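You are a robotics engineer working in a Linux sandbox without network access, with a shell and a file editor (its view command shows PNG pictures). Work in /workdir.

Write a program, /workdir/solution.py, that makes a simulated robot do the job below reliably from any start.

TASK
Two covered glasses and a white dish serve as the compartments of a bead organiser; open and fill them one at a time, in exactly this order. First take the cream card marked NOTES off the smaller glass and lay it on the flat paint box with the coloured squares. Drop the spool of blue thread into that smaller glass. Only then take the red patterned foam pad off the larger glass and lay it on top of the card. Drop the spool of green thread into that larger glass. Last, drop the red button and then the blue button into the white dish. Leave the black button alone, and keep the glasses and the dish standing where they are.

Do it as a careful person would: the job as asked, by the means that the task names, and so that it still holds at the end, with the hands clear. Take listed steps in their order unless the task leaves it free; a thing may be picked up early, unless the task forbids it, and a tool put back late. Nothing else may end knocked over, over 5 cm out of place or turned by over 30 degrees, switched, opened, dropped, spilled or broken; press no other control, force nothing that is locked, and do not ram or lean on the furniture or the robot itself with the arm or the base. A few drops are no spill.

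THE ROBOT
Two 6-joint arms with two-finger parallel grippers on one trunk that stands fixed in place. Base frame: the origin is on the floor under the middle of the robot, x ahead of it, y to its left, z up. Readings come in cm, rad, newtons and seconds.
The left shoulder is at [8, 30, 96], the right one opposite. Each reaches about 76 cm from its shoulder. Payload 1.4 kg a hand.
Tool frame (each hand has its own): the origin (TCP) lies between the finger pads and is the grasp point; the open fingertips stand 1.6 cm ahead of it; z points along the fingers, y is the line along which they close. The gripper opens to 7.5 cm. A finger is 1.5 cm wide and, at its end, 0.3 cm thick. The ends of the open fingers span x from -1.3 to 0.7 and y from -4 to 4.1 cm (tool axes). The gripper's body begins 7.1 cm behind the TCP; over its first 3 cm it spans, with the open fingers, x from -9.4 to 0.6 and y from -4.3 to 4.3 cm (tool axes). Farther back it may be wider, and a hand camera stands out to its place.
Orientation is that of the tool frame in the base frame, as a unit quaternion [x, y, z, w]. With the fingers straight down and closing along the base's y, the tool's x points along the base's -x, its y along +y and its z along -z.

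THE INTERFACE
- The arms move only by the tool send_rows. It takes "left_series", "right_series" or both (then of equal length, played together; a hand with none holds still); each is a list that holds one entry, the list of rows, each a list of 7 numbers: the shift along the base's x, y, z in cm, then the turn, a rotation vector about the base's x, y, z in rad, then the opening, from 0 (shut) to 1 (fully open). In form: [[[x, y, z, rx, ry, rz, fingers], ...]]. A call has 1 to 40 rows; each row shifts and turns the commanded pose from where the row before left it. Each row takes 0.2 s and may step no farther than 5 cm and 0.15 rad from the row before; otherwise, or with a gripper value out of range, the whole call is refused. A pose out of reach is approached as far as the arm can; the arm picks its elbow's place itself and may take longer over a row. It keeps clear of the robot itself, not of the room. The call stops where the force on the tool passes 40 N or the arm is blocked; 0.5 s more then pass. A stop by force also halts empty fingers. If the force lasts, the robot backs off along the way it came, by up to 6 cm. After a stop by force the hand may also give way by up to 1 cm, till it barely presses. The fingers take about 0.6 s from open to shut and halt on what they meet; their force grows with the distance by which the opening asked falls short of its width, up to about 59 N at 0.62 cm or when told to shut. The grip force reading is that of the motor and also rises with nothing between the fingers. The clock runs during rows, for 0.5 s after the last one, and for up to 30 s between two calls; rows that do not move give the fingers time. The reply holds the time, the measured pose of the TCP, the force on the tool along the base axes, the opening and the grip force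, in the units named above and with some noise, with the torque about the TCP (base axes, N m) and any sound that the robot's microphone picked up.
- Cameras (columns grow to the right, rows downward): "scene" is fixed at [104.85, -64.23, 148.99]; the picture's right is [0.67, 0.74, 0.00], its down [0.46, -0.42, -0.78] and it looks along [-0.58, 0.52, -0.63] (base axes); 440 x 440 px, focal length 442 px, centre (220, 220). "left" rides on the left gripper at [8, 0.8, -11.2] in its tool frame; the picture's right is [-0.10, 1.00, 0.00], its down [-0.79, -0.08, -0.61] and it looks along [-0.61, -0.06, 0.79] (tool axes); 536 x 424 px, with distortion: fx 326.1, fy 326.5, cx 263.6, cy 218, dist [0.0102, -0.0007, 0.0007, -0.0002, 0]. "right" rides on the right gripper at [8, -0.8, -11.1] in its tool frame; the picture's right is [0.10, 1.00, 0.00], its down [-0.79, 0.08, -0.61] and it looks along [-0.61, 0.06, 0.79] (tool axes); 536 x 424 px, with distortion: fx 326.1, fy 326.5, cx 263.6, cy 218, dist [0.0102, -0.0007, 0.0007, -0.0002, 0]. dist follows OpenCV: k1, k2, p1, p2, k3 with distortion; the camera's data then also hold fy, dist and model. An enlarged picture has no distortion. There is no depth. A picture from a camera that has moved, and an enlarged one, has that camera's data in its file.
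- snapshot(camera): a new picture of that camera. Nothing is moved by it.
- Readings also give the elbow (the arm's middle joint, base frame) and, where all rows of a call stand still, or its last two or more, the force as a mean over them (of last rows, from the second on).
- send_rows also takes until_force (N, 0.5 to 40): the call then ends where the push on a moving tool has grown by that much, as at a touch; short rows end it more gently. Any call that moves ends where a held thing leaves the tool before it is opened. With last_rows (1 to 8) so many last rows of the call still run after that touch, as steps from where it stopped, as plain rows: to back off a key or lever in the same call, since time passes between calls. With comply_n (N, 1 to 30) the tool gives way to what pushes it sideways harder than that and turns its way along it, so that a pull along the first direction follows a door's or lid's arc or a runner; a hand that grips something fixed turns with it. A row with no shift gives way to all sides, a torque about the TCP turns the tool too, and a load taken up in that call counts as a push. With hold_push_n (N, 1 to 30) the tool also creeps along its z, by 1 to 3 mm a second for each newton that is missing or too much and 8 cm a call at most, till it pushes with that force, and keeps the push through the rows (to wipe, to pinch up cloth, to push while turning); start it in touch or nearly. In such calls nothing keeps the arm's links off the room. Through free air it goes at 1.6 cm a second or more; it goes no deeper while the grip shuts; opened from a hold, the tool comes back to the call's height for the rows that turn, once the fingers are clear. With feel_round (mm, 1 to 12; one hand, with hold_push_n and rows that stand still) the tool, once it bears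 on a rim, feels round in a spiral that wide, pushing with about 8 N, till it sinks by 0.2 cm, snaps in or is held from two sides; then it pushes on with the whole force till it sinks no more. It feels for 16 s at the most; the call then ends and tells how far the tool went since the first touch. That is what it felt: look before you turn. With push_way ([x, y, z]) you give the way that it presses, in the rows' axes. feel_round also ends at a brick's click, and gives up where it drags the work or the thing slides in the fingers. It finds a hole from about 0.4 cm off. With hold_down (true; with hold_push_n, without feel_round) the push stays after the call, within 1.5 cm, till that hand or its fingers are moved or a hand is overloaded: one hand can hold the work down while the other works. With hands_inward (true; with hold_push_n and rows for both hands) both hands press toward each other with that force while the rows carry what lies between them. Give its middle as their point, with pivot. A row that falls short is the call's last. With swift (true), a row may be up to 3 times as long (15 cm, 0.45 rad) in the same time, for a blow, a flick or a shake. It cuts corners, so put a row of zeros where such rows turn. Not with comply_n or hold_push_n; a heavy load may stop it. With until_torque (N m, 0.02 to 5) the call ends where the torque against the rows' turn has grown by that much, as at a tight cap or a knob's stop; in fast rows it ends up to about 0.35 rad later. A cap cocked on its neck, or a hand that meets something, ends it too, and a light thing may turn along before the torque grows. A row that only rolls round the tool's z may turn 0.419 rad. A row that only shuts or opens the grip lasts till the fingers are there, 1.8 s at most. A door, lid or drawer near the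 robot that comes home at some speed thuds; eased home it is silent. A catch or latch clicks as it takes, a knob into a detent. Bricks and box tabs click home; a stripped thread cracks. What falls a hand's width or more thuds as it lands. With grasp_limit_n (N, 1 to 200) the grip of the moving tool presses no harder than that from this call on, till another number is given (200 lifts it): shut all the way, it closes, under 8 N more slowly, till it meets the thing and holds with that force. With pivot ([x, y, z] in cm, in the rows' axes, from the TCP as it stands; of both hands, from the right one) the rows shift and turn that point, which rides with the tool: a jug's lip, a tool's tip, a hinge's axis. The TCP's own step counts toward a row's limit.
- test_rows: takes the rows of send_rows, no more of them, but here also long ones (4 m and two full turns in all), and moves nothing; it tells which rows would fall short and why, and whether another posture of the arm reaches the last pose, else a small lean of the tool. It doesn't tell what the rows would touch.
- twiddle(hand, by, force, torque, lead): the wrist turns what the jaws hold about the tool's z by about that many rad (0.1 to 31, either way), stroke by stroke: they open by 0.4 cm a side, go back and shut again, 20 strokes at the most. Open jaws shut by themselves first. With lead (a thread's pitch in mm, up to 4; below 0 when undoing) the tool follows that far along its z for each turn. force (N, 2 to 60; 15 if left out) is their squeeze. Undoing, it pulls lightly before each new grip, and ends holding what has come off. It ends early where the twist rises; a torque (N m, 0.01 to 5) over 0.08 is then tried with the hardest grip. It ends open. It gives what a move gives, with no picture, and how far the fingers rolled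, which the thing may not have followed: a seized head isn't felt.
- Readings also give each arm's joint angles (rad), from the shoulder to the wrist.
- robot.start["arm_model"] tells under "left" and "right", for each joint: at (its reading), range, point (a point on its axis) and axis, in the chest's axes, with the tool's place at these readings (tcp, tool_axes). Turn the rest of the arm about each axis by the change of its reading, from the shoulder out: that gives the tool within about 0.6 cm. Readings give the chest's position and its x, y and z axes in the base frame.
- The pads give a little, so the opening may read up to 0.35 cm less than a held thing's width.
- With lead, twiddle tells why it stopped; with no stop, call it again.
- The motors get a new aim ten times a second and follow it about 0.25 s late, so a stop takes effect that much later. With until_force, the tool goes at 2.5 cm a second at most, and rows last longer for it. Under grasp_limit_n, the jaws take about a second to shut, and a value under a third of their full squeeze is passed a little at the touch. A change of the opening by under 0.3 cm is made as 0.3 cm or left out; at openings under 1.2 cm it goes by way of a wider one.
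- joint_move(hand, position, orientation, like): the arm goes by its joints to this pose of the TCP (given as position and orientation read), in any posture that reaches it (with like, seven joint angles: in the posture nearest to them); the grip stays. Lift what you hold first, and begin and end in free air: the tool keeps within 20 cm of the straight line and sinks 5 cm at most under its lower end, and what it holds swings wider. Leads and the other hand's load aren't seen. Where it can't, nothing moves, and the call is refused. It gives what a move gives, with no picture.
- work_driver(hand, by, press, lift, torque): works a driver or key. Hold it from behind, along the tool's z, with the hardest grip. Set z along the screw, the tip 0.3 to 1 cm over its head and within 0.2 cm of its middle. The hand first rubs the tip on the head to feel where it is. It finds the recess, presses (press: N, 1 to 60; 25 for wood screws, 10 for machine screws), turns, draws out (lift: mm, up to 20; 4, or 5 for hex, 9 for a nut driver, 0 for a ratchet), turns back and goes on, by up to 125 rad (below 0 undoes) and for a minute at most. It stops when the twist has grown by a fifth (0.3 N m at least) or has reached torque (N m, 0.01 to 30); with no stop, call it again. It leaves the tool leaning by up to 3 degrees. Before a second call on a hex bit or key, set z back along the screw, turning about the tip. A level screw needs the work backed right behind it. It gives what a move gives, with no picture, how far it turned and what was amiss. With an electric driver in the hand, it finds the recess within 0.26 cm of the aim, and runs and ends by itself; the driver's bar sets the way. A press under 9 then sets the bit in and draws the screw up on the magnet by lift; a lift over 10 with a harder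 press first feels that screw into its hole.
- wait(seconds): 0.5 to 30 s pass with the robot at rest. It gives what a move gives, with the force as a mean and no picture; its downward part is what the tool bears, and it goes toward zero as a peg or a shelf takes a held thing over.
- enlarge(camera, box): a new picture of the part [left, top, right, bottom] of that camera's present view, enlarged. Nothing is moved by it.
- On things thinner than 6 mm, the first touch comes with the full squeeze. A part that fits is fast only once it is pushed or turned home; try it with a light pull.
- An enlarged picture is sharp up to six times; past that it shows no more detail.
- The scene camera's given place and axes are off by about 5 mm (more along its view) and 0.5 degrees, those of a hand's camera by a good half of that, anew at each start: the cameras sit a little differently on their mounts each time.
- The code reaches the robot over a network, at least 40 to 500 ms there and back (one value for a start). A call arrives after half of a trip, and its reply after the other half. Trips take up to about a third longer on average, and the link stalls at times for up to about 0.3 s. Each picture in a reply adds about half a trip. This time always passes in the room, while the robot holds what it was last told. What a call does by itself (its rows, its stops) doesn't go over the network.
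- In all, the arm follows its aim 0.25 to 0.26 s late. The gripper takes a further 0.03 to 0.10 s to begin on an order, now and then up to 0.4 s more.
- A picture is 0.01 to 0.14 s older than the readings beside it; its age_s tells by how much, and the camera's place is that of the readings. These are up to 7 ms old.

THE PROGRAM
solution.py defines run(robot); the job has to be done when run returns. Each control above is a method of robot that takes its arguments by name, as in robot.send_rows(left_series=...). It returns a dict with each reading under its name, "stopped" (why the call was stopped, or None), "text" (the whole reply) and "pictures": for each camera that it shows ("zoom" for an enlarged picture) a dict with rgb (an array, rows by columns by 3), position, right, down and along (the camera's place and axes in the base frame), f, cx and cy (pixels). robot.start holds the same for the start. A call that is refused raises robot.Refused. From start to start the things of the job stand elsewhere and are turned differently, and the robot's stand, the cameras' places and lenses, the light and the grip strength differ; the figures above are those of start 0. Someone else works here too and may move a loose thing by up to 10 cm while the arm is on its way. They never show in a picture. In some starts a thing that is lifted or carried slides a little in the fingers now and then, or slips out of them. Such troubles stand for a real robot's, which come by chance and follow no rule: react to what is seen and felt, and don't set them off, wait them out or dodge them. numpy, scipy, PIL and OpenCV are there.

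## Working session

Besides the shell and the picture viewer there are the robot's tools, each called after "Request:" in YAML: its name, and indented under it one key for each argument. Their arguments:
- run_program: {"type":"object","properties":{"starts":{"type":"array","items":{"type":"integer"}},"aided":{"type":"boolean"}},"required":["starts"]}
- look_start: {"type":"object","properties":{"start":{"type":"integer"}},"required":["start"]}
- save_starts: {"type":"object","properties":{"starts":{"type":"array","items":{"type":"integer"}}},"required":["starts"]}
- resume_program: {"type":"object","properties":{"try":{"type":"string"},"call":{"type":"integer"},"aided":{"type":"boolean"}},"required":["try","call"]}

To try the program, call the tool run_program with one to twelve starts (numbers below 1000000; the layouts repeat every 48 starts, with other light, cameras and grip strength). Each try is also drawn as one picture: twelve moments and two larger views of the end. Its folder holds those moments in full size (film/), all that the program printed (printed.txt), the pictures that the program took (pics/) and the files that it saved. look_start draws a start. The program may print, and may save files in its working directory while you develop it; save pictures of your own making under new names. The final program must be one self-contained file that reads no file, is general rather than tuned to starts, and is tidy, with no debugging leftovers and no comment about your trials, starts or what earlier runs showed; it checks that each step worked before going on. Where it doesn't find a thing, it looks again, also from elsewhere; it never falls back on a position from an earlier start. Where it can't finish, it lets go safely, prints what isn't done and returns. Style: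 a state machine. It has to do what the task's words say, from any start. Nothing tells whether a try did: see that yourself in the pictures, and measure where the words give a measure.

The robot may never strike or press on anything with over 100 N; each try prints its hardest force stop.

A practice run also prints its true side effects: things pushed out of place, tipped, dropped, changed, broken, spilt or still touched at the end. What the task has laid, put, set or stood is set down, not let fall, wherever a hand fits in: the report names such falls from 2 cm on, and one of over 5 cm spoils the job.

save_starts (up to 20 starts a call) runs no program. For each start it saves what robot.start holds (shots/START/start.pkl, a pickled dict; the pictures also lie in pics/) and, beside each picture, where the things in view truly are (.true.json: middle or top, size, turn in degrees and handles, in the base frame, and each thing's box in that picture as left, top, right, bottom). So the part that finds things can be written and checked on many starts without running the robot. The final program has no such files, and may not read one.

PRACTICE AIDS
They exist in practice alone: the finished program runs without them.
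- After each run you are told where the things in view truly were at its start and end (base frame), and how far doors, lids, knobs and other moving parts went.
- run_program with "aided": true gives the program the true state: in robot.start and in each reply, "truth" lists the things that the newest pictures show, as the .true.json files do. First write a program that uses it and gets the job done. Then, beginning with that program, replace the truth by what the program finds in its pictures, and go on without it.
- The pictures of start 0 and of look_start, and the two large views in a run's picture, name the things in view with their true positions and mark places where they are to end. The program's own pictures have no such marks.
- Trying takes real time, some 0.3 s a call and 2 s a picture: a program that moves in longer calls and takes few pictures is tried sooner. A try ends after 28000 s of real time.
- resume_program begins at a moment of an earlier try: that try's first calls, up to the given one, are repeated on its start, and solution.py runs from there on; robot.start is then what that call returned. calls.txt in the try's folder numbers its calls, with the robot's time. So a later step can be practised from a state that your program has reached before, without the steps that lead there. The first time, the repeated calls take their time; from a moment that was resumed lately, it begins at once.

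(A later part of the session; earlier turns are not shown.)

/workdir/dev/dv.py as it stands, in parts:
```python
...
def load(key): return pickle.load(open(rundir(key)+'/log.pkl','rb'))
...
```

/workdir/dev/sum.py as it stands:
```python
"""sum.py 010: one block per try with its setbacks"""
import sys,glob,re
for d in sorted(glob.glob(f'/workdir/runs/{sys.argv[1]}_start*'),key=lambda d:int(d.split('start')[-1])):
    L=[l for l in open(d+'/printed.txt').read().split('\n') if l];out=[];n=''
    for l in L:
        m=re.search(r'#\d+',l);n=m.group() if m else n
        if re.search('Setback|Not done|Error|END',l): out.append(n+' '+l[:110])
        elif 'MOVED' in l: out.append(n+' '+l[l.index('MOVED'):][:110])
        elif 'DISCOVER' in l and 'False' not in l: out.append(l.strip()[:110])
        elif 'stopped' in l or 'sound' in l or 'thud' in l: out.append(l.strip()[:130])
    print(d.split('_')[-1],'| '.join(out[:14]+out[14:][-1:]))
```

Request:
run_program:
  starts: [1042,1044,1046,1047,1048,1049,1050,1052,1053,1054,1058,1071]

```text
start 1042: the program ran to its end; ended at 389 s after 182 calls; force stops 0; side effects: none; picture: runs/013_start1042/film.png
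truly, at the start (base frame, cm): chipboard journal card middle [40.9, 12.0, 88.1], turned 171.0 degrees; paint box middle [55.4, -0.9, 80.8], turned -91.0 degrees; thread spool middle [53.3, 33.6, 82.1], turned -14.0 degrees; glass of colour wash middle [40.9, 12.0, 84.0], turned 81.0 degrees; damask foam stamp middle [49.7, -17.6, 89.6], turned 171.0 degrees; thread spool middle [48.3, -26.9, 82.1], turned 144.0 degrees; rinse glass middle [49.7, -17.6, 84.6], turned 171.0 degrees; button middle [49.2, -31.9, 80.2], turned -75.0 degrees; glue dish middle [52.4, -49.3, 81.5], turned 160.0 degrees; button middle [44.4, -4.3, 80.2], turned 150.0 degrees; button middle [59.0, 35.3, 80.2], turned -90.0 degrees; sienna brayer middle [77.5, -9.0, 81.3], turned -89.0 degrees; bottom tea-dyed page middle [81.0, -33.5, 80.0], its own corners [[66.7, -23.2, 80.0], [67.4, -44.8, 80.1], [95.3, -43.8, 80.0], [94.6, -22.2, 80.0]], 100% lying open; spare black brayer middle [76.8, -54.0, 81.3], turned -87.0 degrees; middle tea-dyed page middle [81.3, -33.9, 80.1], its own corners [[67.4, -23.0, 80.0], [67.3, -44.6, 80.1], [95.2, -44.8, 80.0], [95.3, -23.2, 80.1]], 100% lying open; top tea-dyed page middle [81.6, -34.3, 80.1], its own corners [[68.2, -22.8, 80.1], [67.1, -44.4, 80.1], [95.0, -45.8, 80.1], [96.1, -24.2, 80.1]], 100% lying open
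truly, at the end (base frame, cm): chipboard journal card middle [52.1, -1.6, 81.7], turned 141.0 degrees; paint box middle [55.3, -0.7, 80.8], turned -92.0 degrees; thread spool middle [41.7, 11.5, 83.3], turned -54.0 degrees; glass of colour wash middle [40.9, 12.0, 84.0], turned 81.0 degrees; damask foam stamp middle [51.7, -2.3, 82.2], turned -120.0 degrees; thread spool middle [49.7, -17.9, 83.3], turned 157.0 degrees; rinse glass middle [49.7, -17.6, 84.6], turned 171.0 degrees; button middle [52.6, -50.9, 81.0], turned 22.0 degrees; glue dish middle [52.4, -49.3, 81.5], turned 160.0 degrees; button middle [52.7, -48.1, 81.0], turned 23.0 degrees; button middle [59.0, 35.3, 80.2], turned -90.0 degrees
truly, parts that move: sienna brayer roller turns from 0 (shut) to 360 (open) degrees: 0 at the start, 0 to 0 on the way, 0 at the end; spare black brayer roller turns from 0 (shut) to 360 (open) degrees: 0 at the start, 0 to 0 on the way, 0 at the end

start 1044: the program ran to its end; ended at 424 s after 182 calls; force stops 0; side effects: none; picture: runs/013_start1044/film.png
truly, at the start (base frame, cm): chipboard journal card middle [44.4, 33.6, 88.1], turned 8.0 degrees; paint box middle [53.2, 11.7, 80.8], turned 178.0 degrees; thread spool middle [62.5, 32.3, 82.1], turned 103.0 degrees; glass of colour wash middle [44.4, 33.6, 84.0], turned -82.0 degrees; damask foam stamp middle [60.7, -7.0, 89.6], turned -17.0 degrees; thread spool middle [48.7, -11.3, 82.1], turned -40.0 degrees; rinse glass middle [60.7, -7.0, 84.6], turned -17.0 degrees; button middle [46.6, -31.7, 80.2], turned -31.0 degrees; glue dish middle [57.0, -26.5, 81.5], turned -21.0 degrees; button middle [45.1, -0.6, 80.2], turned 88.0 degrees; button middle [64.0, 47.3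, 80.2], turned -90.0 degrees
truly, at the end (base frame, cm): chipboard journal card middle [51.8, 13.8, 81.7], turned 6.0 degrees; paint box middle [52.3, 11.6, 80.8], turned -180.0 degrees; thread spool middle [44.8, 33.8, 83.3], turned 112.0 degrees; glass of colour wash middle [44.5, 33.6, 84.0], turned -82.0 degrees; damask foam stamp middle [51.7, 14.2, 82.2], turned -63.0 degrees; thread spool middle [60.8, -6.9, 83.3], turned 30.0 degrees; rinse glass middle [60.7, -7.0, 84.6], turned -17.0 degrees; button middle [56.5, -27.4, 81.0], turned 44.0 degrees; glue dish middle [57.0, -26.5, 81.5], turned -21.0 degrees; button middle [56.9, -25.3, 81.2], turned 10.0 degrees; button middle [64.0, 47.3, 80.2], turned -90.0 degrees
truly, parts that move: sienna brayer roller turns from 0 (shut) to 360 (open) degrees: 0 at the start, 0 to 0 on the way, 0 at the end; spare black brayer roller turns from 0 (shut) to 360 (open) degrees: 0 at the start, 0 to 0 on the way, 0 at the end

start 1046: the program ran to its end; ended at 381 s after 183 calls; force stops 0; side effects: none; picture: runs/013_start1046/film.png
truly, at the start (base frame, cm): chipboard journal card middle [52.2, 22.9, 88.1], turned -98.0 degrees; paint box middle [61.6, 7.1, 80.8], turned 86.0 degrees; thread spool middle [66.9, 22.9, 82.1], turned -146.0 degrees; glass of colour wash middle [52.2, 22.9, 84.0], turned 172.0 degrees; damask foam stamp middle [48.6, -22.5, 89.6], turned 62.0 degrees; thread spool middle [44.0, -31.1, 82.1], turned -99.0 degrees; rinse glass middle [48.6, -22.5, 84.6], turned 62.0 degrees; button middle [55.1, -34.3, 80.2], turned -144.0 degrees; glue dish middle [65.5, -33.9, 81.5], turned 157.0 degrees; button middle [48.8, 0.5, 80.2], turned 78.0 degrees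; button middle [64.0, 38.2, 80.2], turned -90.0 degrees; spare black brayer middle [81.8, -49.0, 81.3], turned -87.0 degrees
truly, at the end (base frame, cm): chipboard journal card middle [64.1, 6.9, 81.7], turned -129.0 degrees; paint box middle [61.6, 7.1, 80.8], turned 86.0 degrees; thread spool middle [52.1, 22.1, 83.3], turned 175.0 degrees; glass of colour wash middle [52.2, 22.9, 84.0], turned 172.0 degrees; damask foam stamp middle [64.0, 7.1, 82.2], turned 130.0 degrees; rinse glass middle [48.6, -22.5, 84.6], turned 62.0 degrees; button middle [65.6, -34.8, 81.0], turned -80.0 degrees; glue dish middle [65.5, -33.9, 81.5], turned 157.0 degrees; button middle [65.7, -33.1, 81.2], turned -32.0 degrees; button middle [64.0, 38.2, 80.2], turned -90.0 degrees
truly, parts that move: spare black brayer roller turns from 0 (shut) to 360 (open) degrees: 0 at the start, 0 to 0 on the way, 0 at the end; sienna brayer roller turns from 0 (shut) to 360 (open) degrees: 0 at the start, 0 to 0 on the way, 0 at the end

start 1047: the program ran to its end; ended at 428 s after 194 calls; force stops 0; side effects: none; picture: runs/013_start1047/film.png
truly, at the start (base frame, cm): chipboard journal card middle [44.4, 13.9, 88.1], turned -118.0 degrees; paint box middle [66.0, 1.9, 80.8], turned 87.0 degrees; thread spool middle [53.4, 31.0, 82.1], turned -52.0 degrees; glass of colour wash middle [44.4, 13.9, 84.0], turned 152.0 degrees; damask foam stamp middle [64.3, -17.9, 89.6], turned 79.0 degrees; thread spool middle [48.9, -30.0, 82.1], turned -70.0 degrees; rinse glass middle [64.3, -17.9, 84.6], turned 79.0 degrees; button middle [42.5, -37.3, 80.2], turned 53.0 degrees; glue dish middle [58.4, -29.5, 81.5], turned -112.0 degrees; button middle [45.4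, -6.6, 80.2], turned -170.0 degrees; button middle [60.6, 43.0, 80.2], turned -90.0 degrees; sienna brayer middle [82.5, -14.0, 81.3], turned -89.0 degrees
truly, at the end (base frame, cm): chipboard journal card middle [68.4, 2.1, 81.7], turned -161.0 degrees; paint box middle [66.0, 1.9, 80.8], turned 87.0 degrees; thread spool middle [45.3, 13.7, 83.3], turned -65.0 degrees; glass of colour wash middle [44.4, 13.9, 84.0], turned 152.0 degrees; damask foam stamp middle [68.0, 2.1, 82.2], turned 113.0 degrees; rinse glass middle [64.3, -17.9, 84.6], turned 79.0 degrees; button middle [58.4, -30.3, 81.0], turned -180.0 degrees; glue dish middle [58.4, -29.5, 81.5], turned -112.0 degrees; button middle [58.3, -28.5, 81.2], turned -116.0 degrees; button middle [60.6, 43.0, 80.2], turned -90.0 degrees
truly, parts that move: sienna brayer roller turns from 0 (shut) to 360 (open) degrees: 0 at the start, 0 to 0 on the way, 0 at the end

start 1048: the program ran to its end; ended at 439 s after 198 calls; force stops 0; side effects: none; picture: runs/013_start1048/film.png
truly, at the start (base frame, cm): chipboard journal card middle [55.8, 34.4, 88.1], turned -72.0 degrees; paint box middle [53.0, 12.2, 80.8], turned 171.0 degrees; thread spool middle [46.1, 32.0, 82.1], turned 78.0 degrees; glass of colour wash middle [55.8, 34.4, 84.0], turned -162.0 degrees; damask foam stamp middle [58.0, -7.9, 89.6], turned -91.0 degrees; thread spool middle [39.9, -3.4, 82.1], turned 156.0 degrees; rinse glass middle [58.0, -7.9, 84.6], turned -91.0 degrees; button middle [37.5, -16.6, 80.2], turned 127.0 degrees; glue dish middle [46.8, -25.0, 81.5], turned -79.0 degrees; button middle [38.5, 19.7, 80.2], turned 160.0 degrees; spare black brayer middle [76.8, -34.0, 81.3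], turned -87.0 degrees
truly, at the end (base frame, cm): chipboard journal card middle [52.7, 14.3, 81.7], turned -15.0 degrees; paint box middle [53.0, 12.2, 80.8], turned 171.0 degrees; thread spool middle [55.6, 35.8, 83.3], turned 42.0 degrees; glass of colour wash middle [55.8, 34.4, 84.0], turned -162.0 degrees; damask foam stamp middle [52.5, 14.9, 82.2], turned -108.0 degrees; thread spool middle [58.9, -7.8, 83.3], turned 139.0 degrees; rinse glass middle [58.0, -7.9, 84.6], turned -91.0 degrees; button middle [46.7, -25.9, 81.0], turned -159.0 degrees; glue dish middle [46.8, -25.0, 81.5], turned -79.0 degrees; button middle [46.7, -23.7, 81.2], turned 9.0 degrees
truly, parts that move: spare black brayer roller turns from 0 (shut) to 360 (open) degrees: 0 at the start, 0 to 0 on the way, 0 at the end; sienna brayer roller turns from 0 (shut) to 360 (open) degrees: 0 at the start, 0 to 0 on the way, 0 at the end

start 1049: the program ran to its end; ended at 406 s after 187 calls; force stops 0; side effects: none; picture: runs/013_start1049/film.png
truly, at the start (base frame, cm): chipboard journal card middle [59.4, 31.4, 88.1], turned -142.0 degrees; paint box middle [48.6, 12.6, 80.8], turned -88.0 degrees; thread spool middle [41.7, 30.7, 82.1], turned -110.0 degrees; glass of colour wash middle [59.4, 31.4, 84.0], turned 128.0 degrees; damask foam stamp middle [54.8, -5.1, 89.6], turned 57.0 degrees; thread spool middle [37.5, -19.0, 82.1], turned -101.0 degrees; rinse glass middle [54.8, -5.1, 84.6], turned 57.0 degrees; button middle [37.7, -34.7, 80.2], turned 116.0 degrees; glue dish middle [50.9, -19.6, 81.5], turned -132.0 degrees; button middle [36.9, 16.4, 80.2], turned 93.0 degrees; button middle [55.2, 48.0, 80.2], turned -90.0 degrees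; sienna brayer middle [77.5, -9.0, 81.3], turned -89.0 degrees; bottom tea-dyed page middle [81.0, -33.5, 80.0], its own corners [[66.7, -23.2, 80.0], [67.4, -44.8, 80.1], [95.3, -43.8, 80.0], [94.6, -22.2, 80.0]], 100% lying open; spare black brayer middle [76.8, -54.0, 81.3], turned -87.0 degrees; middle tea-dyed page middle [81.3, -33.9, 80.1], its own corners [[67.4, -23.0, 80.0], [67.3, -44.6, 80.1], [95.2, -44.8, 80.0], [95.3, -23.2, 80.1]], 100% lying open; top tea-dyed page middle [81.6, -34.3, 80.1], its own corners [[68.2, -22.8, 80.1], [67.1, -44.4, 80.1], [95.0, -45.8, 80.1], [96.1, -24.2, 80.1]], 100% lying open
truly, at the end (base frame, cm): chipboard journal card middle [46.0, 12.1, 81.7], turned -129.0 degrees; paint box middle [48.5, 12.5, 80.8], turned -88.0 degrees; thread spool middle [60.7, 31.3, 83.3], turned -112.0 degrees; glass of colour wash middle [59.4, 31.4, 84.0], turned 128.0 degrees; damask foam stamp middle [46.1, 11.9, 82.2], turned 118.0 degrees; thread spool middle [55.8, -4.6, 83.3], turned -90.0 degrees; rinse glass middle [54.8, -5.1, 84.6], turned 57.0 degrees; button middle [50.8, -20.5, 81.0], turned -146.0 degrees; glue dish middle [50.9, -19.6, 81.5], turned -132.0 degrees; button middle [50.9, -18.9, 81.2], turned 86.0 degrees; button middle [55.2, 48.0, 80.2], turned -90.0 degrees
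truly, parts that move: sienna brayer roller turns from 0 (shut) to 360 (open) degrees: 0 at the start, 0 to 0 on the way, 0 at the end

start 1050: the program ran to its end; ended at 405 s after 191 calls; force stops 0; side effects: none; picture: runs/013_start1050/film.png
truly, at the start (base frame, cm): chipboard journal card middle [51.4, 18.5, 88.1], turned -127.0 degrees; paint box middle [54.7, -9.4, 80.8], turned 177.0 degrees; thread spool middle [65.7, 37.6, 82.1], turned 159.0 degrees; glass of colour wash middle [51.4, 18.5, 84.0], turned 143.0 degrees; damask foam stamp middle [63.8, -26.0, 89.6], turned 94.0 degrees; thread spool middle [50.3, -27.4, 82.1], turned -92.0 degrees; rinse glass middle [63.8, -26.0, 84.6], turned 94.0 degrees; button middle [48.2, -37.2, 80.2], turned 142.0 degrees; glue dish middle [67.7, -39.7, 81.5], turned 173.0 degrees; button middle [50.0, 3.8, 80.2], turned -2.0 degrees; button middle [69.0, 34.7, 80.2], turned -90.0 degrees
truly, at the end (base frame, cm): chipboard journal card middle [54.7, -6.8, 81.7], turned -172.0 degrees; paint box middle [54.7, -9.4, 80.8], turned 177.0 degrees; thread spool middle [51.3, 18.9, 83.3], turned 133.0 degrees; glass of colour wash middle [51.4, 18.5, 84.0], turned 143.0 degrees; damask foam stamp middle [54.4, -6.9, 82.2], turned 101.0 degrees; thread spool middle [65.4, -26.6, 83.3], turned -63.0 degrees; rinse glass middle [63.8, -26.0, 84.6], turned 94.0 degrees; button middle [68.1, -41.0, 81.0], turned 127.0 degrees; glue dish middle [67.7, -39.7, 81.5], turned 173.0 degrees; button middle [67.6, -38.8, 81.0], turned -18.0 degrees
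truly, parts that move: spare black brayer roller turns from 0 (shut) to 360 (open) degrees: 0 at the start, 0 to 0 on the way, 0 at the end; sienna brayer roller turns from 0 (shut) to 360 (open) degrees: 0 at the start, 0 to 0 on the way, 0 at the end

start 1052: the program ran to its end; ended at 868 s after 327 calls; force stops 0; side effects: none; picture: runs/013_start1052/film.png
truly, at the start (base frame, cm): chipboard journal card middle [42.2, 53.1, 88.1], turned 120.0 degrees; paint box middle [48.7, 34.2, 80.8], turned -163.0 degrees; thread spool middle [48.5, 75.0, 82.1], turned -72.0 degrees; glass of colour wash middle [42.2, 53.1, 84.0], turned 30.0 degrees; damask foam stamp middle [42.3, 0.5, 89.6], turned 80.0 degrees; thread spool middle [37.2, 13.3, 82.1], turned 11.0 degrees; rinse glass middle [42.3, 0.5, 84.6], turned 80.0 degrees; button middle [32.1, -0.4, 80.2], turned 164.0 degrees; glue dish middle [53.8, -5.8, 81.5], turned -157.0 degrees; button middle [35.5, 39.4, 80.2], turned -8.0 degrees; button middle [54.0, 69.2, 80.2], turned -90.0 degrees; bottom tea-dyed page middle [76.0, -28.5, 80.0], its own corners [[61.7, -18.2, 80.0], [62.4, -39.8, 80.1], [90.3, -38.8, 80.0], [89.6, -17.2, 80.0]], 100% lying open; middle tea-dyed page middle [76.3, -28.9, 80.1], its own corners [[62.4, -18.0, 80.0], [62.3, -39.6, 80.1], [90.2, -39.8, 80.0], [90.3, -18.2, 80.1]], 100% lying open; top tea-dyed page middle [76.6, -29.3, 80.1], its own corners [[63.2, -17.8, 80.1], [62.1, -39.4, 80.1], [90.0, -40.8, 80.1], [91.1, -19.2, 80.1]], 100% lying open; sienna brayer middle [72.5, -4.0, 81.3], turned -89.0 degrees
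truly, at the end (base frame, cm): chipboard journal card middle [48.6, 36.7, 81.7], turned 73.0 degrees; paint box middle [48.7, 34.2, 80.8], turned -163.0 degrees; thread spool middle [42.8, 52.2, 83.3], turned -96.0 degrees; glass of colour wash middle [42.2, 53.1, 84.0], turned 30.0 degrees; damask foam stamp middle [49.1, 37.1, 82.2], turned 161.0 degrees; thread spool middle [41.8, 0.5, 83.3], turned -37.0 degrees; rinse glass middle [42.3, 0.5, 84.6], turned 80.0 degrees; button middle [32.2, -0.4, 80.2], turned 164.0 degrees; glue dish middle [53.8, -5.8, 81.5], turned -157.0 degrees; button middle [35.5, 39.4, 80.2], turned -8.0 degrees
truly, parts that move: sienna brayer roller turns from 0 (shut) to 360 (open) degrees: 0 at the start, 0 to 0 on the way, 0 at the end

start 1053: the program ran to its end; ended at 409 s after 185 calls; force stops 0; side effects: none; picture: runs/013_start1053/film.png
truly, at the start (base frame, cm): chipboard journal card middle [63.9, 26.4, 88.1], turned 136.0 degrees; paint box middle [59.8, 5.5, 80.8], turned -47.0 degrees; thread spool middle [45.6, 30.7, 82.1], turned -60.0 degrees; glass of colour wash middle [63.9, 26.4, 84.0], turned 46.0 degrees; damask foam stamp middle [58.7, -17.5, 89.6], turned -44.0 degrees; thread spool middle [49.7, -26.5, 82.1], turned 125.0 degrees; rinse glass middle [58.7, -17.5, 84.6], turned -44.0 degrees; button middle [50.9, -41.3, 80.2], turned -130.0 degrees; glue dish middle [66.5, -44.8, 81.5], turned 76.0 degrees; button middle [42.3, 6.3, 80.2], turned 83.0 degrees; button middle [64.0, 36.1, 80.2], turned -90.0 degrees; spare black brayer middle [81.8, -49.0, 81.3], turned -87.0 degrees
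truly, at the end (base frame, cm): chipboard journal card middle [58.0, 3.4, 81.7], turned 137.0 degrees; paint box middle [59.8, 5.5, 80.8], turned -47.0 degrees; glass of colour wash middle [63.9, 26.4, 84.0], turned 46.0 degrees; damask foam stamp middle [57.8, 3.5, 82.2], turned -108.0 degrees; thread spool middle [59.5, -17.5, 82.6], turned 102.0 degrees; rinse glass middle [58.7, -17.5, 84.6], turned -44.0 degrees; button middle [66.7, -46.0, 81.0], turned -159.0 degrees; glue dish middle [66.5, -44.8, 81.5], turned 76.0 degrees; button middle [66.6, -43.7, 81.0], turned 150.0 degrees; button middle [64.0, 36.1, 80.2], turned -90.0 degrees
truly, parts that move: spare black brayer roller turns from 0 (shut) to 360 (open) degrees: 0 at the start, 0 to 0 on the way, 0 at the end; sienna brayer roller turns from 0 (shut) to 360 (open) degrees: 0 at the start, 0 to 0 on the way, 0 at the end

start 1054: the program ran to its end; ended at 428 s after 186 calls; force stops 0; side effects: none; picture: runs/013_start1054/film.png
truly, at the start (base frame, cm): chipboard journal card middle [52.9, 15.0, 88.1], turned -24.0 degrees; paint box middle [49.9, -0.9, 80.8], turned 88.0 degrees; thread spool middle [55.6, 30.3, 82.1], turned -102.0 degrees; glass of colour wash middle [52.9, 15.0, 84.0], turned -115.0 degrees; damask foam stamp middle [61.1, -20.6, 89.6], turned -80.0 degrees; thread spool middle [41.6, -32.9, 82.1], turned -135.0 degrees; rinse glass middle [61.1, -20.6, 84.6], turned -80.0 degrees; button middle [53.8, -43.5, 80.2], turned 50.0 degrees; glue dish middle [54.6, -32.7, 81.5], turned -54.0 degrees; button middle [46.2, -12.9, 80.2], turned 28.0 degrees; button middle [59.0, 35.7, 80.2], turned -90.0 degrees; sienna brayer middle [77.5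, -14.0, 81.3], turned -89.0 degrees; bottom tea-dyed page middle [81.0, -38.5, 80.0], its own corners [[66.7, -28.2, 80.0], [67.4, -49.8, 80.1], [95.3, -48.8, 80.0], [94.6, -27.2, 80.0]], 100% lying open; middle tea-dyed page middle [81.3, -38.9, 80.1], its own corners [[67.4, -28.0, 80.0], [67.3, -49.6, 80.1], [95.2, -49.8, 80.0], [95.3, -28.2, 80.1]], 100% lying open; top tea-dyed page middle [81.6, -39.3, 80.1], its own corners [[68.2, -27.8, 80.1], [67.1, -49.4, 80.1], [95.0, -50.8, 80.1], [96.1, -29.2, 80.1]], 100% lying open
truly, at the end (base frame, cm): chipboard journal card middle [52.4, -1.1, 81.7], turned -23.0 degrees; paint box middle [49.9, -0.9, 80.8], turned 88.0 degrees; thread spool middle [53.1, 14.3, 83.3], turned -129.0 degrees; glass of colour wash middle [52.9, 15.0, 84.0], turned -114.0 degrees; damask foam stamp middle [52.5, -0.7, 82.2], turned -86.0 degrees; thread spool middle [61.9, -20.3, 83.3], turned -119.0 degrees; rinse glass middle [61.1, -20.6, 84.6], turned -80.0 degrees; button middle [54.7, -33.2, 81.0], turned 42.0 degrees; glue dish middle [54.6, -32.7, 81.5], turned -54.0 degrees; button middle [54.7, -31.5, 81.2], turned 7.0 degrees; button middle [59.0, 35.7, 80.2], turned -90.0 degrees
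truly, parts that move: sienna brayer roller turns from 0 (shut) to 360 (open) degrees: 0 at the start, 0 to 0 on the way, 0 at the end; spare black brayer roller turns from 0 (shut) to 360 (open) degrees: 0 at the start, 0 to 0 on the way, 0 at the end

start 1058: the program ran to its end; ended at 441 s after 186 calls; force stops 0; side effects: none; picture: runs/013_start1058/film.png
truly, at the start (base frame, cm): chipboard journal card middle [41.1, 18.7, 88.1], turned 60.0 degrees; paint box middle [43.4, 4.4, 80.8], turned -1.0 degrees; thread spool middle [55.6, 18.8, 82.1], turned -159.0 degrees; glass of colour wash middle [41.1, 18.7, 84.0], turned -30.0 degrees; damask foam stamp middle [35.3, -11.1, 89.6], turned -151.0 degrees; thread spool middle [38.4, -24.2, 82.1], turned 58.0 degrees; rinse glass middle [35.3, -11.1, 84.6], turned -151.0 degrees; button middle [37.2, -36.6, 80.2], turned -106.0 degrees; glue dish middle [54.4, -28.7, 81.5], turned -86.0 degrees; button middle [36.0, -4.1, 80.2], turned -90.0 degrees; spare black brayer middle [71.8, -49.0, 81.3], turned -87.0 degrees; bottom tea-dyed page middle [76.0, -28.5, 80.0], its own corners [[61.7, -18.2, 80.0], [62.4, -39.8, 80.1], [90.3, -38.8, 80.0], [89.6, -17.2, 80.0]], 100% lying open; middle tea-dyed page middle [76.3, -28.9, 80.1], its own corners [[62.4, -18.0, 80.0], [62.3, -39.6, 80.1], [90.2, -39.8, 80.0], [90.3, -18.2, 80.1]], 100% lying open; top tea-dyed page middle [76.6, -29.3, 80.1], its own corners [[63.2, -17.8, 80.1], [62.1, -39.4, 80.1], [90.0, -40.8, 80.1], [91.1, -19.2, 80.1]], 100% lying open; sienna brayer middle [72.5, -4.0, 81.3], turned -89.0 degrees; spare black brayer roller middle [79.8, -48.6, 81.6], turned to 0.0 degrees (shut 0.0, open 360.0)
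truly, at the end (base frame, cm): chipboard journal card middle [44.2, 1.5, 81.7], turned -11.0 degrees; paint box middle [43.6, 4.4, 80.8], turned 0.0 degrees; thread spool middle [41.4, 19.4, 83.3], turned -163.0 degrees; glass of colour wash middle [41.1, 18.7, 84.0], turned -30.0 degrees; damask foam stamp middle [44.2, 0.8, 82.2], turned -108.0 degrees; thread spool middle [35.2, -11.2, 83.3], turned 105.0 degrees; rinse glass middle [35.3, -11.1, 84.6], turned -151.0 degrees; button middle [54.1, -29.6, 81.0], turned -1.0 degrees; glue dish middle [54.4, -28.7, 81.5], turned -86.0 degrees; button middle [54.2, -27.7, 81.2], turned 114.0 degrees
truly, parts that move: spare black brayer roller turns from 0 (shut) to 360 (open) degrees: 0 at the start, 0 to 0 on the way, 0 at the end; sienna brayer roller turns from 0 (shut) to 360 (open) degrees: 0 at the start, 0 to 0 on the way, 0 at the end

start 1071: the program ran to its end; ended at 392 s after 181 calls; force stops 0; side effects: none; picture: runs/013_start1071/film.png
truly, at the start (base frame, cm): chipboard journal card middle [54.3, 31.6, 88.1], turned 122.0 degrees; paint box middle [57.1, 15.0, 80.8], turned -85.0 degrees; thread spool middle [53.6, 63.6, 82.1], turned 129.0 degrees; glass of colour wash middle [54.3, 31.6, 84.0], turned 32.0 degrees; damask foam stamp middle [39.4, 11.3, 89.6], turned 93.0 degrees; thread spool middle [40.8, 2.9, 82.1], turned -148.0 degrees; rinse glass middle [39.4, 11.3, 84.6], turned 93.0 degrees; button middle [46.0, -21.8, 80.2], turned -139.0 degrees; glue dish middle [55.6, -1.1, 81.5], turned -92.0 degrees; button middle [40.7, 17.0, 80.2], turned 58.0 degrees; button middle [59.0, 65.7, 80.2], turned -90.0 degrees; sienna brayer middle [77.5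, -9.0, 81.3], turned -89.0 degrees; bottom tea-dyed page middle [81.0, -33.5, 80.0], its own corners [[66.7, -23.2, 80.0], [67.4, -44.8, 80.1], [95.3, -43.8, 80.0], [94.6, -22.2, 80.0]], 100% lying open; spare black brayer middle [76.8, -54.0, 81.3], turned -87.0 degrees; middle tea-dyed page middle [81.3, -33.9, 80.1], its own corners [[67.4, -23.0, 80.0], [67.3, -44.6, 80.1], [95.2, -44.8, 80.0], [95.3, -23.2, 80.1]], 100% lying open; top tea-dyed page middle [81.6, -34.3, 80.1], its own corners [[68.2, -22.8, 80.1], [67.1, -44.4, 80.1], [95.0, -45.8, 80.1], [96.1, -24.2, 80.1]], 100% lying open
truly, at the end (base frame, cm): chipboard journal card middle [53.0, 14.8, 81.7], turned 121.0 degrees; paint box middle [57.1, 15.0, 80.8], turned -85.0 degrees; thread spool middle [55.3, 31.3, 83.3], turned 59.0 degrees; glass of colour wash middle [54.3, 31.6, 84.0], turned 32.0 degrees; damask foam stamp middle [52.8, 14.9, 82.2], turned 111.0 degrees; thread spool middle [39.2, 10.6, 83.3], turned -147.0 degrees; rinse glass middle [39.4, 11.3, 84.6], turned 93.0 degrees; button middle [55.4, -2.3, 81.0], turned -124.0 degrees; glue dish middle [55.6, -1.1, 81.5], turned -92.0 degrees; button middle [56.3, 0.4, 81.0], turned -57.0 degrees
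truly, parts that move: sienna brayer roller turns from 0 (shut) to 360 (open) degrees: 0 at the start, 0 to 0 on the way, 0 at the end
```

```bash
cd /workdir; python dev/sum.py 013; grep -v '^$' runs/013_start1052/printed.txt | awk '/red button/{f=1} f' | sed -n '1,400p' | grep -n "" | awk -F: '$1>=1' | grep -A75 "LOCATE red button" | head -130 | cut -c1-170
```

```text
start1042 #61 MOVED card [-0.38 -0.85  0.02]| #169 END t=389 calls 171 cpu 49
start1044 #60 MOVED card [0.67 0.41 0.01]| #98 MOVED foam pad [-1.27  0.11  0.16]| #169 END t=424 calls 171 cpu 41
start1046 #60 MOVED card [0.52 0.4  0.  ]| #98 MOVED foam pad [0.12 0.7  0.01]| #170 END t=381 calls 172 cpu 41
start1047 #55 Setback in CARRY: the paint box is not seen where it was| #181 END t=428 calls 183 cpu 41
start1048 #70 Setback in GRASP: the blue spool is not seen where it was| #76 MOVED blue spool [ 6.2  -2.06  0.02]| #185 END t=438 calls 187 cpu 48
start1049 #63 MOVED card [0.4  0.7  0.14]| #174 END t=406 calls 176 cpu 54
start1050 #50 Setback in CARRY: the paint box is not seen where it was| #178 END t=405 calls 180 cpu 37
start1052 #61 MOVED card [1.14 0.69 0.02]| #104 MOVED foam pad [0.89 1.   0.  ]| #130 Setback in GRASP: the load slipped out of the fingers| #136 DISCOVER red button (array([31.52, -0.55, 80.  ]), 'Shape', None)| #144 Setback in GRASP: the load slipped out of the fingers| #150 DISCOVER red button (array([31.49, -0.52, 80.  ]), 'Shape', None)| #158 Setback in GRASP: the load slipped out of the fingers| #164 DISCOVER red button (array([31.48, -0.52, 80.  ]), 'Shape', None)| #173 Setback in GRASP: the load slipped out of the fingers| #179 DISCOVER red button (array([31.49, -0.53, 80.  ]), 'Shape', None)| #189 Setback in GRASP: the load slipped out of the fingers| #195 DISCOVER red button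 (array([31.5 , -0.54, 80.  ]), 'Shape', None)| #204 Setback in GRASP: the load slipped out of the fingers| #210 DISCOVER red button (array([31.45, -0.55, 80.  ]), 'Shape', None)| #294 END t=868 calls 296 cpu 106
start1053 #51 Setback in CARRY: the paint box is not seen where it was| #64 MOVED card [ 0.61 -0.81  0.04]| #101 MOVED foam pad [ 0.71 -0.1   0.08]| #172 END t=409 calls 174 cpu 41
start1054 #64 MOVED blue spool [-6.75  1.53  0.03]| #64 Setback in GRASP: the blue spool has moved| #107 MOVED foam pad [ 0.74  0.38 -0.07]| #173 END t=428 calls 175 cpu 54
start1058 #59 MOVED card [ 0.76 -0.46  0.15]| #99 MOVED foam pad [ 0.33 -0.85 -0.  ]| #142 Setback in APPROACH: the blue button is not seen where it was| #173 END t=441 calls 175 cpu 62
start1071 #58 MOVED card [ 0.57 -0.74  0.09]| #168 END t=392 calls 170 cpu 50
80:#122 t=331 LOCATE red button left [40.31  4.34 97.89] gap 7.5 0.0
81:#122 t=331 PLAN red button left [40.31  4.34 97.89] gap 7.5 0.0
82:#123 t=335 APPROACH red button right [ 25.95 -37.34 100.  ] gap 7.27 0.1
83:   #125 saw ['red button', 'larger glass'] corr [-0.05  0.15  0.01]
84:#125 t=346 GRASP red button right [31.39 -0.23 88.45] gap 4.6 0.1
85:   #126 glide err [-0.16  0.03  0.25] tilt 87 F [-2.7, -2.8, 0.3] gap 4.6
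86:   #127 saw ['red button'] corr [ 0.03 -0.    0.  ]
87:   #129 glide err [-0.14  0.02  0.2 ] tilt 90 F [-2.6, -3.4, 0.0] gap 4.6
88:   #130 glide err [0.04 0.04 0.48] tilt 90 F [-1.1, -0.2, 3.9] gap 4.58
89:Setback in GRASP: the load slipped out of the fingers
90:#132 t=364 RECOVER red button right [31.46 -0.56 85.51] gap 0.0 46.0
91:   #134 glide err [-0.01 -0.11 -0.09] tilt 80 F [1.2, 2.4, -0.6] gap 0.0
92:#134 t=368 LOCATE red button right [31.53 -0.62 88.19] gap 0.0 46.2
93:   #136 saw ['larger glass'] corr [ 0.03 -0.02  0.02]
94:   #136 DISCOVER red button (array([31.52, -0.55, 80.  ]), 'Shape', None)
95:   #136 saw ['red button', 'larger glass'] corr [0. 0. 0.]
96:#136 t=372 PLAN red button right [ 26.46  -1.92 102.49] gap 7.5 0.1
97:#137 t=379 APPROACH red button right [ 25.8  -37.2   99.93] gap 7.5 0.0
98:   #139 saw ['red button', 'larger glass'] corr [ 0.02 -0.05 -0.05]
99:#139 t=389 GRASP red button right [31.44 -0.63 88.38] gap 4.51 0.0
100:   #140 glide err [-0.06  0.03  0.14] tilt 87 F [-4.4, -5.9, 0.4] gap 4.51
101:   #141 saw ['red button'] corr [0.02 0.07 0.06]
102:   #143 glide err [0.01 0.11 0.15] tilt 90 F [-2.4, -3.2, -0.4] gap 4.51
103:   #144 glide err [0.01 0.09 0.53] tilt 90 F [-1.1, -1.5, 4.8] gap 4.51
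104:Setback in GRASP: the load slipped out of the fingers
105:#146 t=408 RECOVER red button right [31.34 -0.4  85.37] gap 0.0 46.3
106:   #148 glide err [ 0.02 -0.02 -0.18] tilt 80 F [2.7, 2.3, -1.5] gap 0.0
107:#148 t=412 LOCATE red button right [31.51 -0.53 88.1 ] gap 0.0 46.1
108:   #150 saw ['larger glass'] corr [0.02 0.01 0.02]
109:   #150 DISCOVER red button (array([31.49, -0.52, 80.  ]), 'Shape', None)
110:   #150 saw ['red button', 'larger glass'] corr [0. 0. 0.]
111:#150 t=416 PLAN red button right [ 26.33  -1.74 102.57] gap 7.47 0.1
112:#151 t=423 APPROACH red button right [ 25.73 -37.28  99.84] gap 7.47 0.0
113:   #153 saw ['red button', 'larger glass'] corr [ 0.01 -0.05 -0.02]
114:#153 t=433 GRASP red button right [31.31 -0.65 88.36] gap 4.67 0.0
115:   #154 glide err [-0.1   0.06  0.11] tilt 87 F [-2.3, -3.7, -0.2] gap 4.67
116:   #155 saw ['red button'] corr [-0.04  0.04  0.03]
117:   #157 glide err [-0.12  0.12  0.16] tilt 90 F [-3.8, -2.9, 0.5] gap 4.67
118:   #158 glide err [-0.    0.18  0.51] tilt 90 F [-1.0, -0.5, 3.1] gap 4.67
119:Setback in GRASP: the load slipped out of the fingers
120:#160 t=452 RECOVER red button right [31.38 -0.56 85.47] gap 0.0 2.0
121:   #162 glide err [-0.09 -0.1  -0.15] tilt 80 F [2.6, 1.5, -1.2] gap 0.0
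122:#162 t=456 LOCATE red button right [31.38 -0.61 88.13] gap 0.0 2.4
123:   #164 saw ['larger glass'] corr [-0.    0.01 -0.01]
124:   #164 DISCOVER red button (array([31.48, -0.52, 80.  ]), 'Shape', None)
125:   #164 saw ['red button', 'larger glass'] corr [ 0.  0. -0.]
126:#164 t=459 PLAN red button right [ 26.38  -1.9  102.48] gap 7.5 0.1
127:#165 t=466 APPROACH red button right [ 25.84 -37.25  99.93] gap 7.5 0.1
128:   #167 saw ['red button', 'larger glass'] corr [ 0.05 -0.03  0.03]
129:#167 t=477 GRASP red button right [31.43 -0.5  88.4 ] gap 4.69 0.0
130:   #168 glide err [-0.1   0.1   0.16] tilt 87 F [-1.7, -2.1, 0.2] gap 4.69
131:   #169 saw ['red button'] corr [-0.02  0.04  0.04]
132:   #172 glide err [-0.04  0.05  0.16] tilt 90 F [-0.2, 1.0, -0.6] gap 4.69
133:   #173 glide err [-0.03  0.02  0.54] tilt 90 F [0.1, 1.9, 4.0] gap 4.69
134:Setback in GRASP: the load slipped out of the fingers
135:#175 t=497 RECOVER red button right [31.35 -0.48 85.45] gap 0.0 2.9
136:   #177 glide err [-0.02  0.09 -0.04] tilt 80 F [1.6, 3.9, -0.5] gap 0.0
137:#177 t=501 LOCATE red button right [31.43 -0.42 88.24] gap 0.0 2.0
138:   #179 saw ['larger glass'] corr [-0.02  0.02 -0.02]
139:   #179 DISCOVER red button (array([31.49, -0.53, 80.  ]), 'Shape', None)
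140:   #179 saw ['red button', 'larger glass'] corr [ 0.  0. -0.]
141:#179 t=504 PLAN red button right [ 26.37  -1.99 102.39] gap 7.5 0.0
142:#180 t=512 APPROACH red button right [ 25.76 -37.3  100.02] gap 7.5 0.1
143:   #182 saw ['red button', 'larger glass'] corr [0.05 0.01 0.03]
144:#182 t=522 GRASP red button right [31.4  -0.47 88.37] gap 4.51 0.0
145:   #183 glide err [-0.19 -0.04  0.21] tilt 87 F [-2.2, -3.6, -0.2] gap 4.51
146:   #184 saw ['red button'] corr [-0.01  0.07  0.05]
147:   #188 glide err [-0.03  0.14  0.15] tilt 90 F [-3.0, -2.8, 0.2] gap 4.51
148:   #189 glide err [-0.02  0.17  0.56] tilt 90 F [0.3, 0.9, 4.4] gap 4.49
149:Setback in GRASP: the load slipped out of the fingers
150:#191 t=544 RECOVER red button right [31.25 -0.45 85.43] gap 0.0 0.0
151:   #193 glide err [ 0.1  -0.1  -0.05] tilt 80 F [2.2, 3.4, -0.5] gap 0.0
152:#193 t=548 LOCATE red button right [31.56 -0.62 88.23] gap 0.0 0.0
153:   #195 saw ['larger glass'] corr [0.   0.01 0.  ]
154:   #195 DISCOVER red button (array([31.5 , -0.54, 80.  ]), 'Shape', None)
155:   #195 saw ['red button', 'larger glass'] corr [0. 0. 0.]
156:#195 t=551 PLAN red button right [ 26.31  -1.88 102.35] gap 7.5 0.2
157:#196 t=558 APPROACH red button right [ 25.79 -37.21  99.93] gap 7.5 0.1
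158:   #198 saw ['red button', 'larger glass'] corr [ 0.04 -0.07 -0.02]
159:#198 t=569 GRASP red button right [31.48 -0.58 88.3 ] gap 4.69 0.2
160:   #199 glide err [-0.04  0.15  0.11] tilt 87 F [-2.9, -3.8, 0.5] gap 4.69
161:   #200 saw ['red button'] corr [-0.01  0.05  0.04]
162:   #203 glide err [-0.07  0.13  0.18] tilt 90 F [-2.8, -3.3, 1.1] gap 4.69
163:   #204 glide err [0.03 0.17 0.52] tilt 90 F [-2.1, -1.2, 4.6] gap 4.69
164:Setback in GRASP: the load slipped out of the fingers
165:#206 t=589 RECOVER red button right [31.34 -0.47 85.5 ] gap 0.0 42.1
166:   #208 glide err [-0.06  0.07 -0.12] tilt 80 F [3.7, 3.5, 0.3] gap 0.0
167:#208 t=593 LOCATE red button right [31.41 -0.45 88.16] gap 0.0 42.3
168:   #210 saw ['larger glass'] corr [0.03 0.01 0.03]
169:   #210 DISCOVER red button (array([31.45, -0.55, 80.  ]), 'Shape', None)
170:   #210 saw ['red button', 'larger glass'] corr [0. 0. 0.]
171:#210 t=596 PLAN red button right [ 26.35  -1.78 102.36] gap 7.47 0.0
172:#211 t=604 APPROACH red button right [ 25.91 -37.24  99.99] gap 7.47 0.1
173:   #213 saw ['red button', 'larger glass'] corr [ 0.02 -0.1  -0.03]
174:#213 t=614 GRASP red button right [31.41 -0.48 88.4 ] gap 4.58 0.1
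175:   #214 glide err [-0.06  0.12  0.29] tilt 87 F [-1.7, -2.2, 0.2] gap 4.58
176:   #215 saw ['red button'] corr [-0.04  0.04  0.03]
177:   #217 glide err [-0.02  0.22  0.25] tilt 90 F [-3.0, -3.3, 1.0] gap 4.58
178:   #218 glide err [0.01 0.15 0.61] tilt 90 F [1.8, 4.5, 5.6] gap 4.55
179:Setback in GRASP: the load slipped out of the fingers
180:#220 t=633 RECOVER red button right [31.4  -0.42 85.48] gap 0.0 10.4
181:   #222 glide err [-0.1  -0.01 -0.17] tilt 80 F [0.7, 1.8, -1.1] gap 0.0
182:#222 t=637 LOCATE red button right [31.35 -0.54 88.11] gap 0.0 10.9
183:   #224 saw ['larger glass'] corr [0.01 0.04 0.04]
184:   #224 DISCOVER red button (array([31.47, -0.54, 80.  ]), 'Shape', None)
185:   #224 saw ['red button', 'larger glass'] corr [0. 0. 0.]
186:#224 t=640 PLAN red button right [ 26.41  -1.81 102.53] gap 7.5 0.0
187:#225 t=647 APPROACH red button right [ 25.84 -37.1  100.06] gap 7.5 0.0
188:   #227 saw ['red button', 'larger glass'] corr [-0.   -0.04 -0.04]
189:#227 t=658 GRASP red button right [31.51 -0.6  88.37] gap 4.46 0.1
190:   #228 glide err [-0.01  0.23  0.16] tilt 87 F [-3.2, -4.5, 0.3] gap 4.46
191:   #229 saw ['red button'] corr [-0.05  0.   -0.  ]
192:   #231 glide err [-0.08  0.17  0.16] tilt 90 F [-3.1, -2.6, 0.4] gap 4.46
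193:   #232 glide err [-0.08  0.13  0.53] tilt 90 F [-0.1, 2.0, 4.8] gap 4.44
194:Setback in GRASP: the load slipped out of the fingers
195:#234 t=677 RECOVER red button right [31.39 -0.42 85.57] gap 0.0 46.4
196:   #236 glide err [-0.15  0.08 -0.1 ] tilt 80 F [1.2, 2.4, -1.4] gap 0.0
197:#236 t=681 LOCATE red button right [31.29 -0.45 88.18] gap 0.0 46.4
198:   #238 saw ['larger glass'] corr [ 0.03 -0.    0.02]
199:   #238 DISCOVER red button (array([31.44, -0.53, 80.  ]), 'Shape', None)
200:   #238 saw ['red button', 'larger glass'] corr [0. 0. 0.]
201:#238 t=684 PLAN red button right [ 26.42  -1.73 102.58] gap 7.5 0.1
202:#239 t=692 APPROACH red button right [ 25.77 -37.07 100.11] gap 7.5 0.0
203:   #241 saw ['red button', 'larger glass'] corr [ 0.02 -0.05 -0.03]
204:#241 t=702 GRASP red button right [31.5  -0.39 88.41] gap 4.51 0.1
205:   #242 glide err [-0.01  0.13  0.29] tilt 87 F [-2.4, -3.5, -0.3] gap 4.51
206:   #243 saw ['red button'] corr [-0.03  0.04  0.03]
207:   #246 glide err [-0.14  0.15  0.11] tilt 90 F [-3.0, -4.0, 0.8] gap 4.51
208:   #247 glide err [-0.07  0.2   0.59] tilt 90 F [0.2, 3.0, 5.0] gap 4.49
209:Setback in GRASP: the load slipped out of the fingers
```

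```bash
cd /workdir && python - <<'EOF'
import pickle,cv2,numpy as np
log=pickle.load(open('runs/013_start1052/log.pkl','rb'))
for i in list(range(126,134))+list(range(143,148))+list(range(157,162)):
    n,k,r=log[i]
    if n=='send_rows': print(i,round(r['t'],1),len(k['right_series'][0]),{a:b for a,b in k.items() if 'series' not in a},r['right_position'],r['right_finger_gap'],r['right_finger_force'],r['right_ft_force'],r['right_orientation'])
s=pickle.load(open('runs/013_start1052/slide.pkl','rb'))
ims=[cv2.imdecode(x[2],1)[:,:,::-1] for x in s if x[0]=='red button'][:3]
ims=[cv2.imdecode(log[127][2]['pictures']['right']['rgb'],1)[:,:,::-1]]+ims
cv2.imwrite('pics/a.png',np.vstack([np.hstack(ims[:2]),np.hstack(ims[2:4])]))
EOF
```

```text
126 349.7 10 {} [31.77, 1.03, 83.97] 4.6 0.0 [-2.7, -2.8, 0.3] [0.762, -0.645, 0.007, -0.053]
128 351.6 2 {} [31.66, 1.06, 83.71] 4.6 0.2 [-1.3, -1.7, 1.6] [0.763, -0.644, 0.009, -0.051]
129 353.7 6 {} [31.75, 1.17, 82.26] 4.6 0.1 [-2.6, -3.4, 0.0] [0.763, -0.645, 0.007, -0.032]
130 355.3 4 {} [31.85, 1.18, 81.95] 4.58 0.1 [-1.1, -0.2, 3.9] [0.763, -0.645, 0.008, -0.033]
131 361.4 2 {'grasp_limit_n': 9} [32.07, 1.27, 81.98] 2.9 7.3 [-1.8, -2.6, 3.7] [0.762, -0.647, 0.012, -0.037]
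132 364.5 9 {} [31.77, 1.13, 86.11] 0.0 46.0 [0.5, 1.1, 0.2] [0.762, -0.642, 0.006, -0.082]
133 366.3 2 {} [31.74, 1.17, 86.12] 0.0 45.4 [2.2, 3.0, -0.4] [0.762, -0.642, 0.006, -0.082]
143 397.4 6 {} [31.79, 1.12, 82.11] 4.51 0.1 [-2.4, -3.2, -0.4] [0.762, -0.646, 0.009, -0.032]
144 399.1 4 {} [31.78, 1.14, 81.95] 4.51 0.0 [-1.1, -1.5, 4.8] [0.764, -0.645, 0.009, -0.034]
145 405.1 2 {'grasp_limit_n': 9} [31.99, 1.23, 81.93] 2.74 9.6 [-2.6, -2.2, 3.7] [0.761, -0.648, 0.013, -0.038]
146 408.3 9 {} [31.6, 1.19, 85.91] 0.0 46.3 [3.3, 4.8, 0.2] [0.763, -0.641, 0.006, -0.08]
147 410.0 2 {} [31.6, 1.19, 85.91] 0.0 46.2 [3.2, 2.9, -0.4] [0.763, -0.641, 0.005, -0.081]
157 440.9 6 {} [31.71, 1.26, 82.16] 4.67 0.0 [-3.8, -2.9, 0.5] [0.764, -0.645, 0.008, -0.034]
158 442.6 4 {} [31.79, 1.28, 81.96] 4.67 0.1 [-1.0, -0.5, 3.1] [0.763, -0.645, 0.009, -0.036]
159 448.6 2 {'grasp_limit_n': 9} [32.0, 1.37, 81.94] 2.81 10.0 [-4.2, -2.7, 3.8] [0.762, -0.647, 0.013, -0.04]
160 451.8 9 {} [31.72, 1.02, 86.0] 0.0 2.0 [1.5, 2.1, -1.1] [0.761, -0.644, 0.009, -0.079]
161 453.5 2 {} [31.72, 1.02, 86.0] 0.0 2.5 [2.2, 2.4, -1.1] [0.761, -0.644, 0.009, -0.08]
```

View /workdir/pics/a.png

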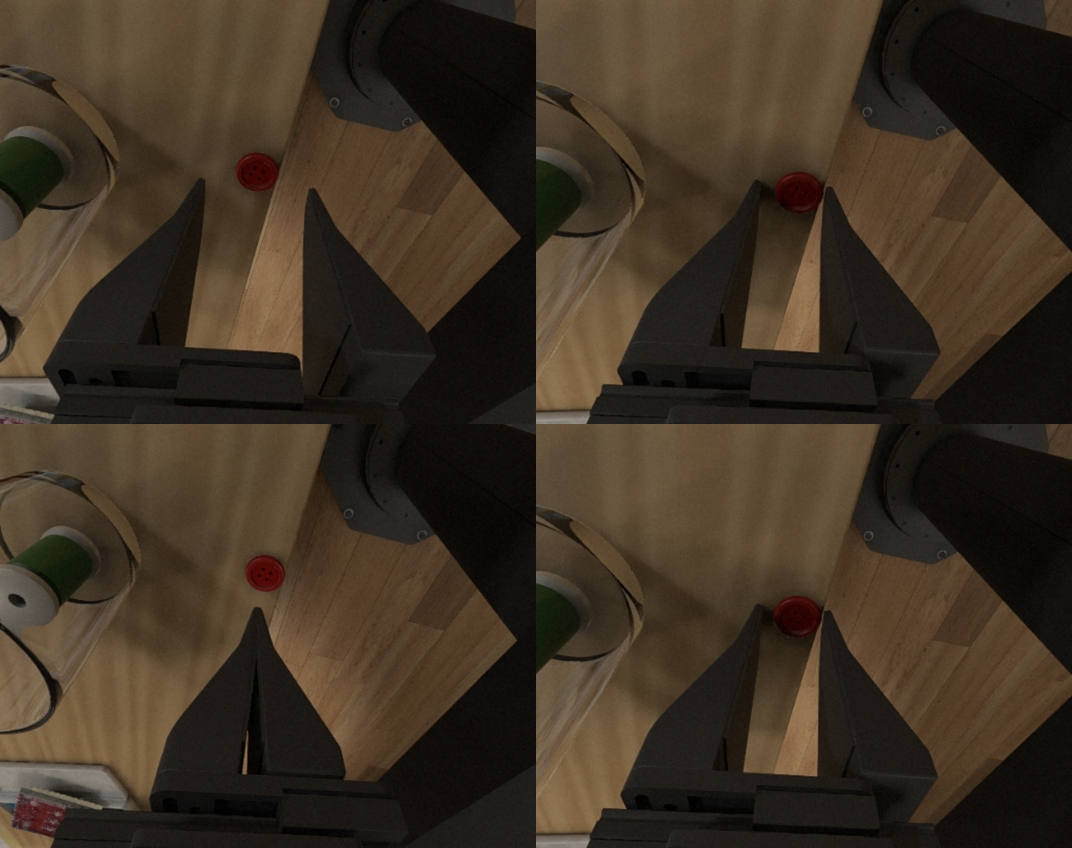

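```bash
cd /workdir && cat > dev/slide.py <<'EOF'
import pickle,cv2,numpy as np,glob,sys
rows=[]
for d in sorted(glob.glob(f'runs/{sys.argv[1]}_start*')):
    s=pickle.load(open(d+'/slide.pkl','rb'));row=[];seen=set()
    for a,b in zip(s[::2],s[1::2]):
        if a[0] in seen: continue
        seen.add(a[0])
        lo,hi=a[3].min(0),a[3].max(0);c=(lo+hi)/2;h=min(max((hi-lo).max()*0.65,45),150)
        c=np.clip(c,h,np.array([536,424])-h)
        for x in (a,b):
            im=cv2.imdecode(x[2],1)[:,:,::-1].copy();im=np.clip(im*1.5,0,255).astype('u1')
            cv2.polylines(im,[cv2.convexHull(np.rint(x[3]).astype('i4'))],True,(0,255,255),1)
            row.append(cv2.resize(cv2.getRectSubPix(im,(int(2*h),int(2*h)),tuple(map(float,c))),(110,110),interpolation=cv2.INTER_AREA))
    row+=[0*row[0]]*(12-len(row));rows.append(np.hstack(row))
cv2.imwrite('pics/a.png',np.vstack(rows))
EOF
python dev/slide.py 013
```

```text
(no output)
```

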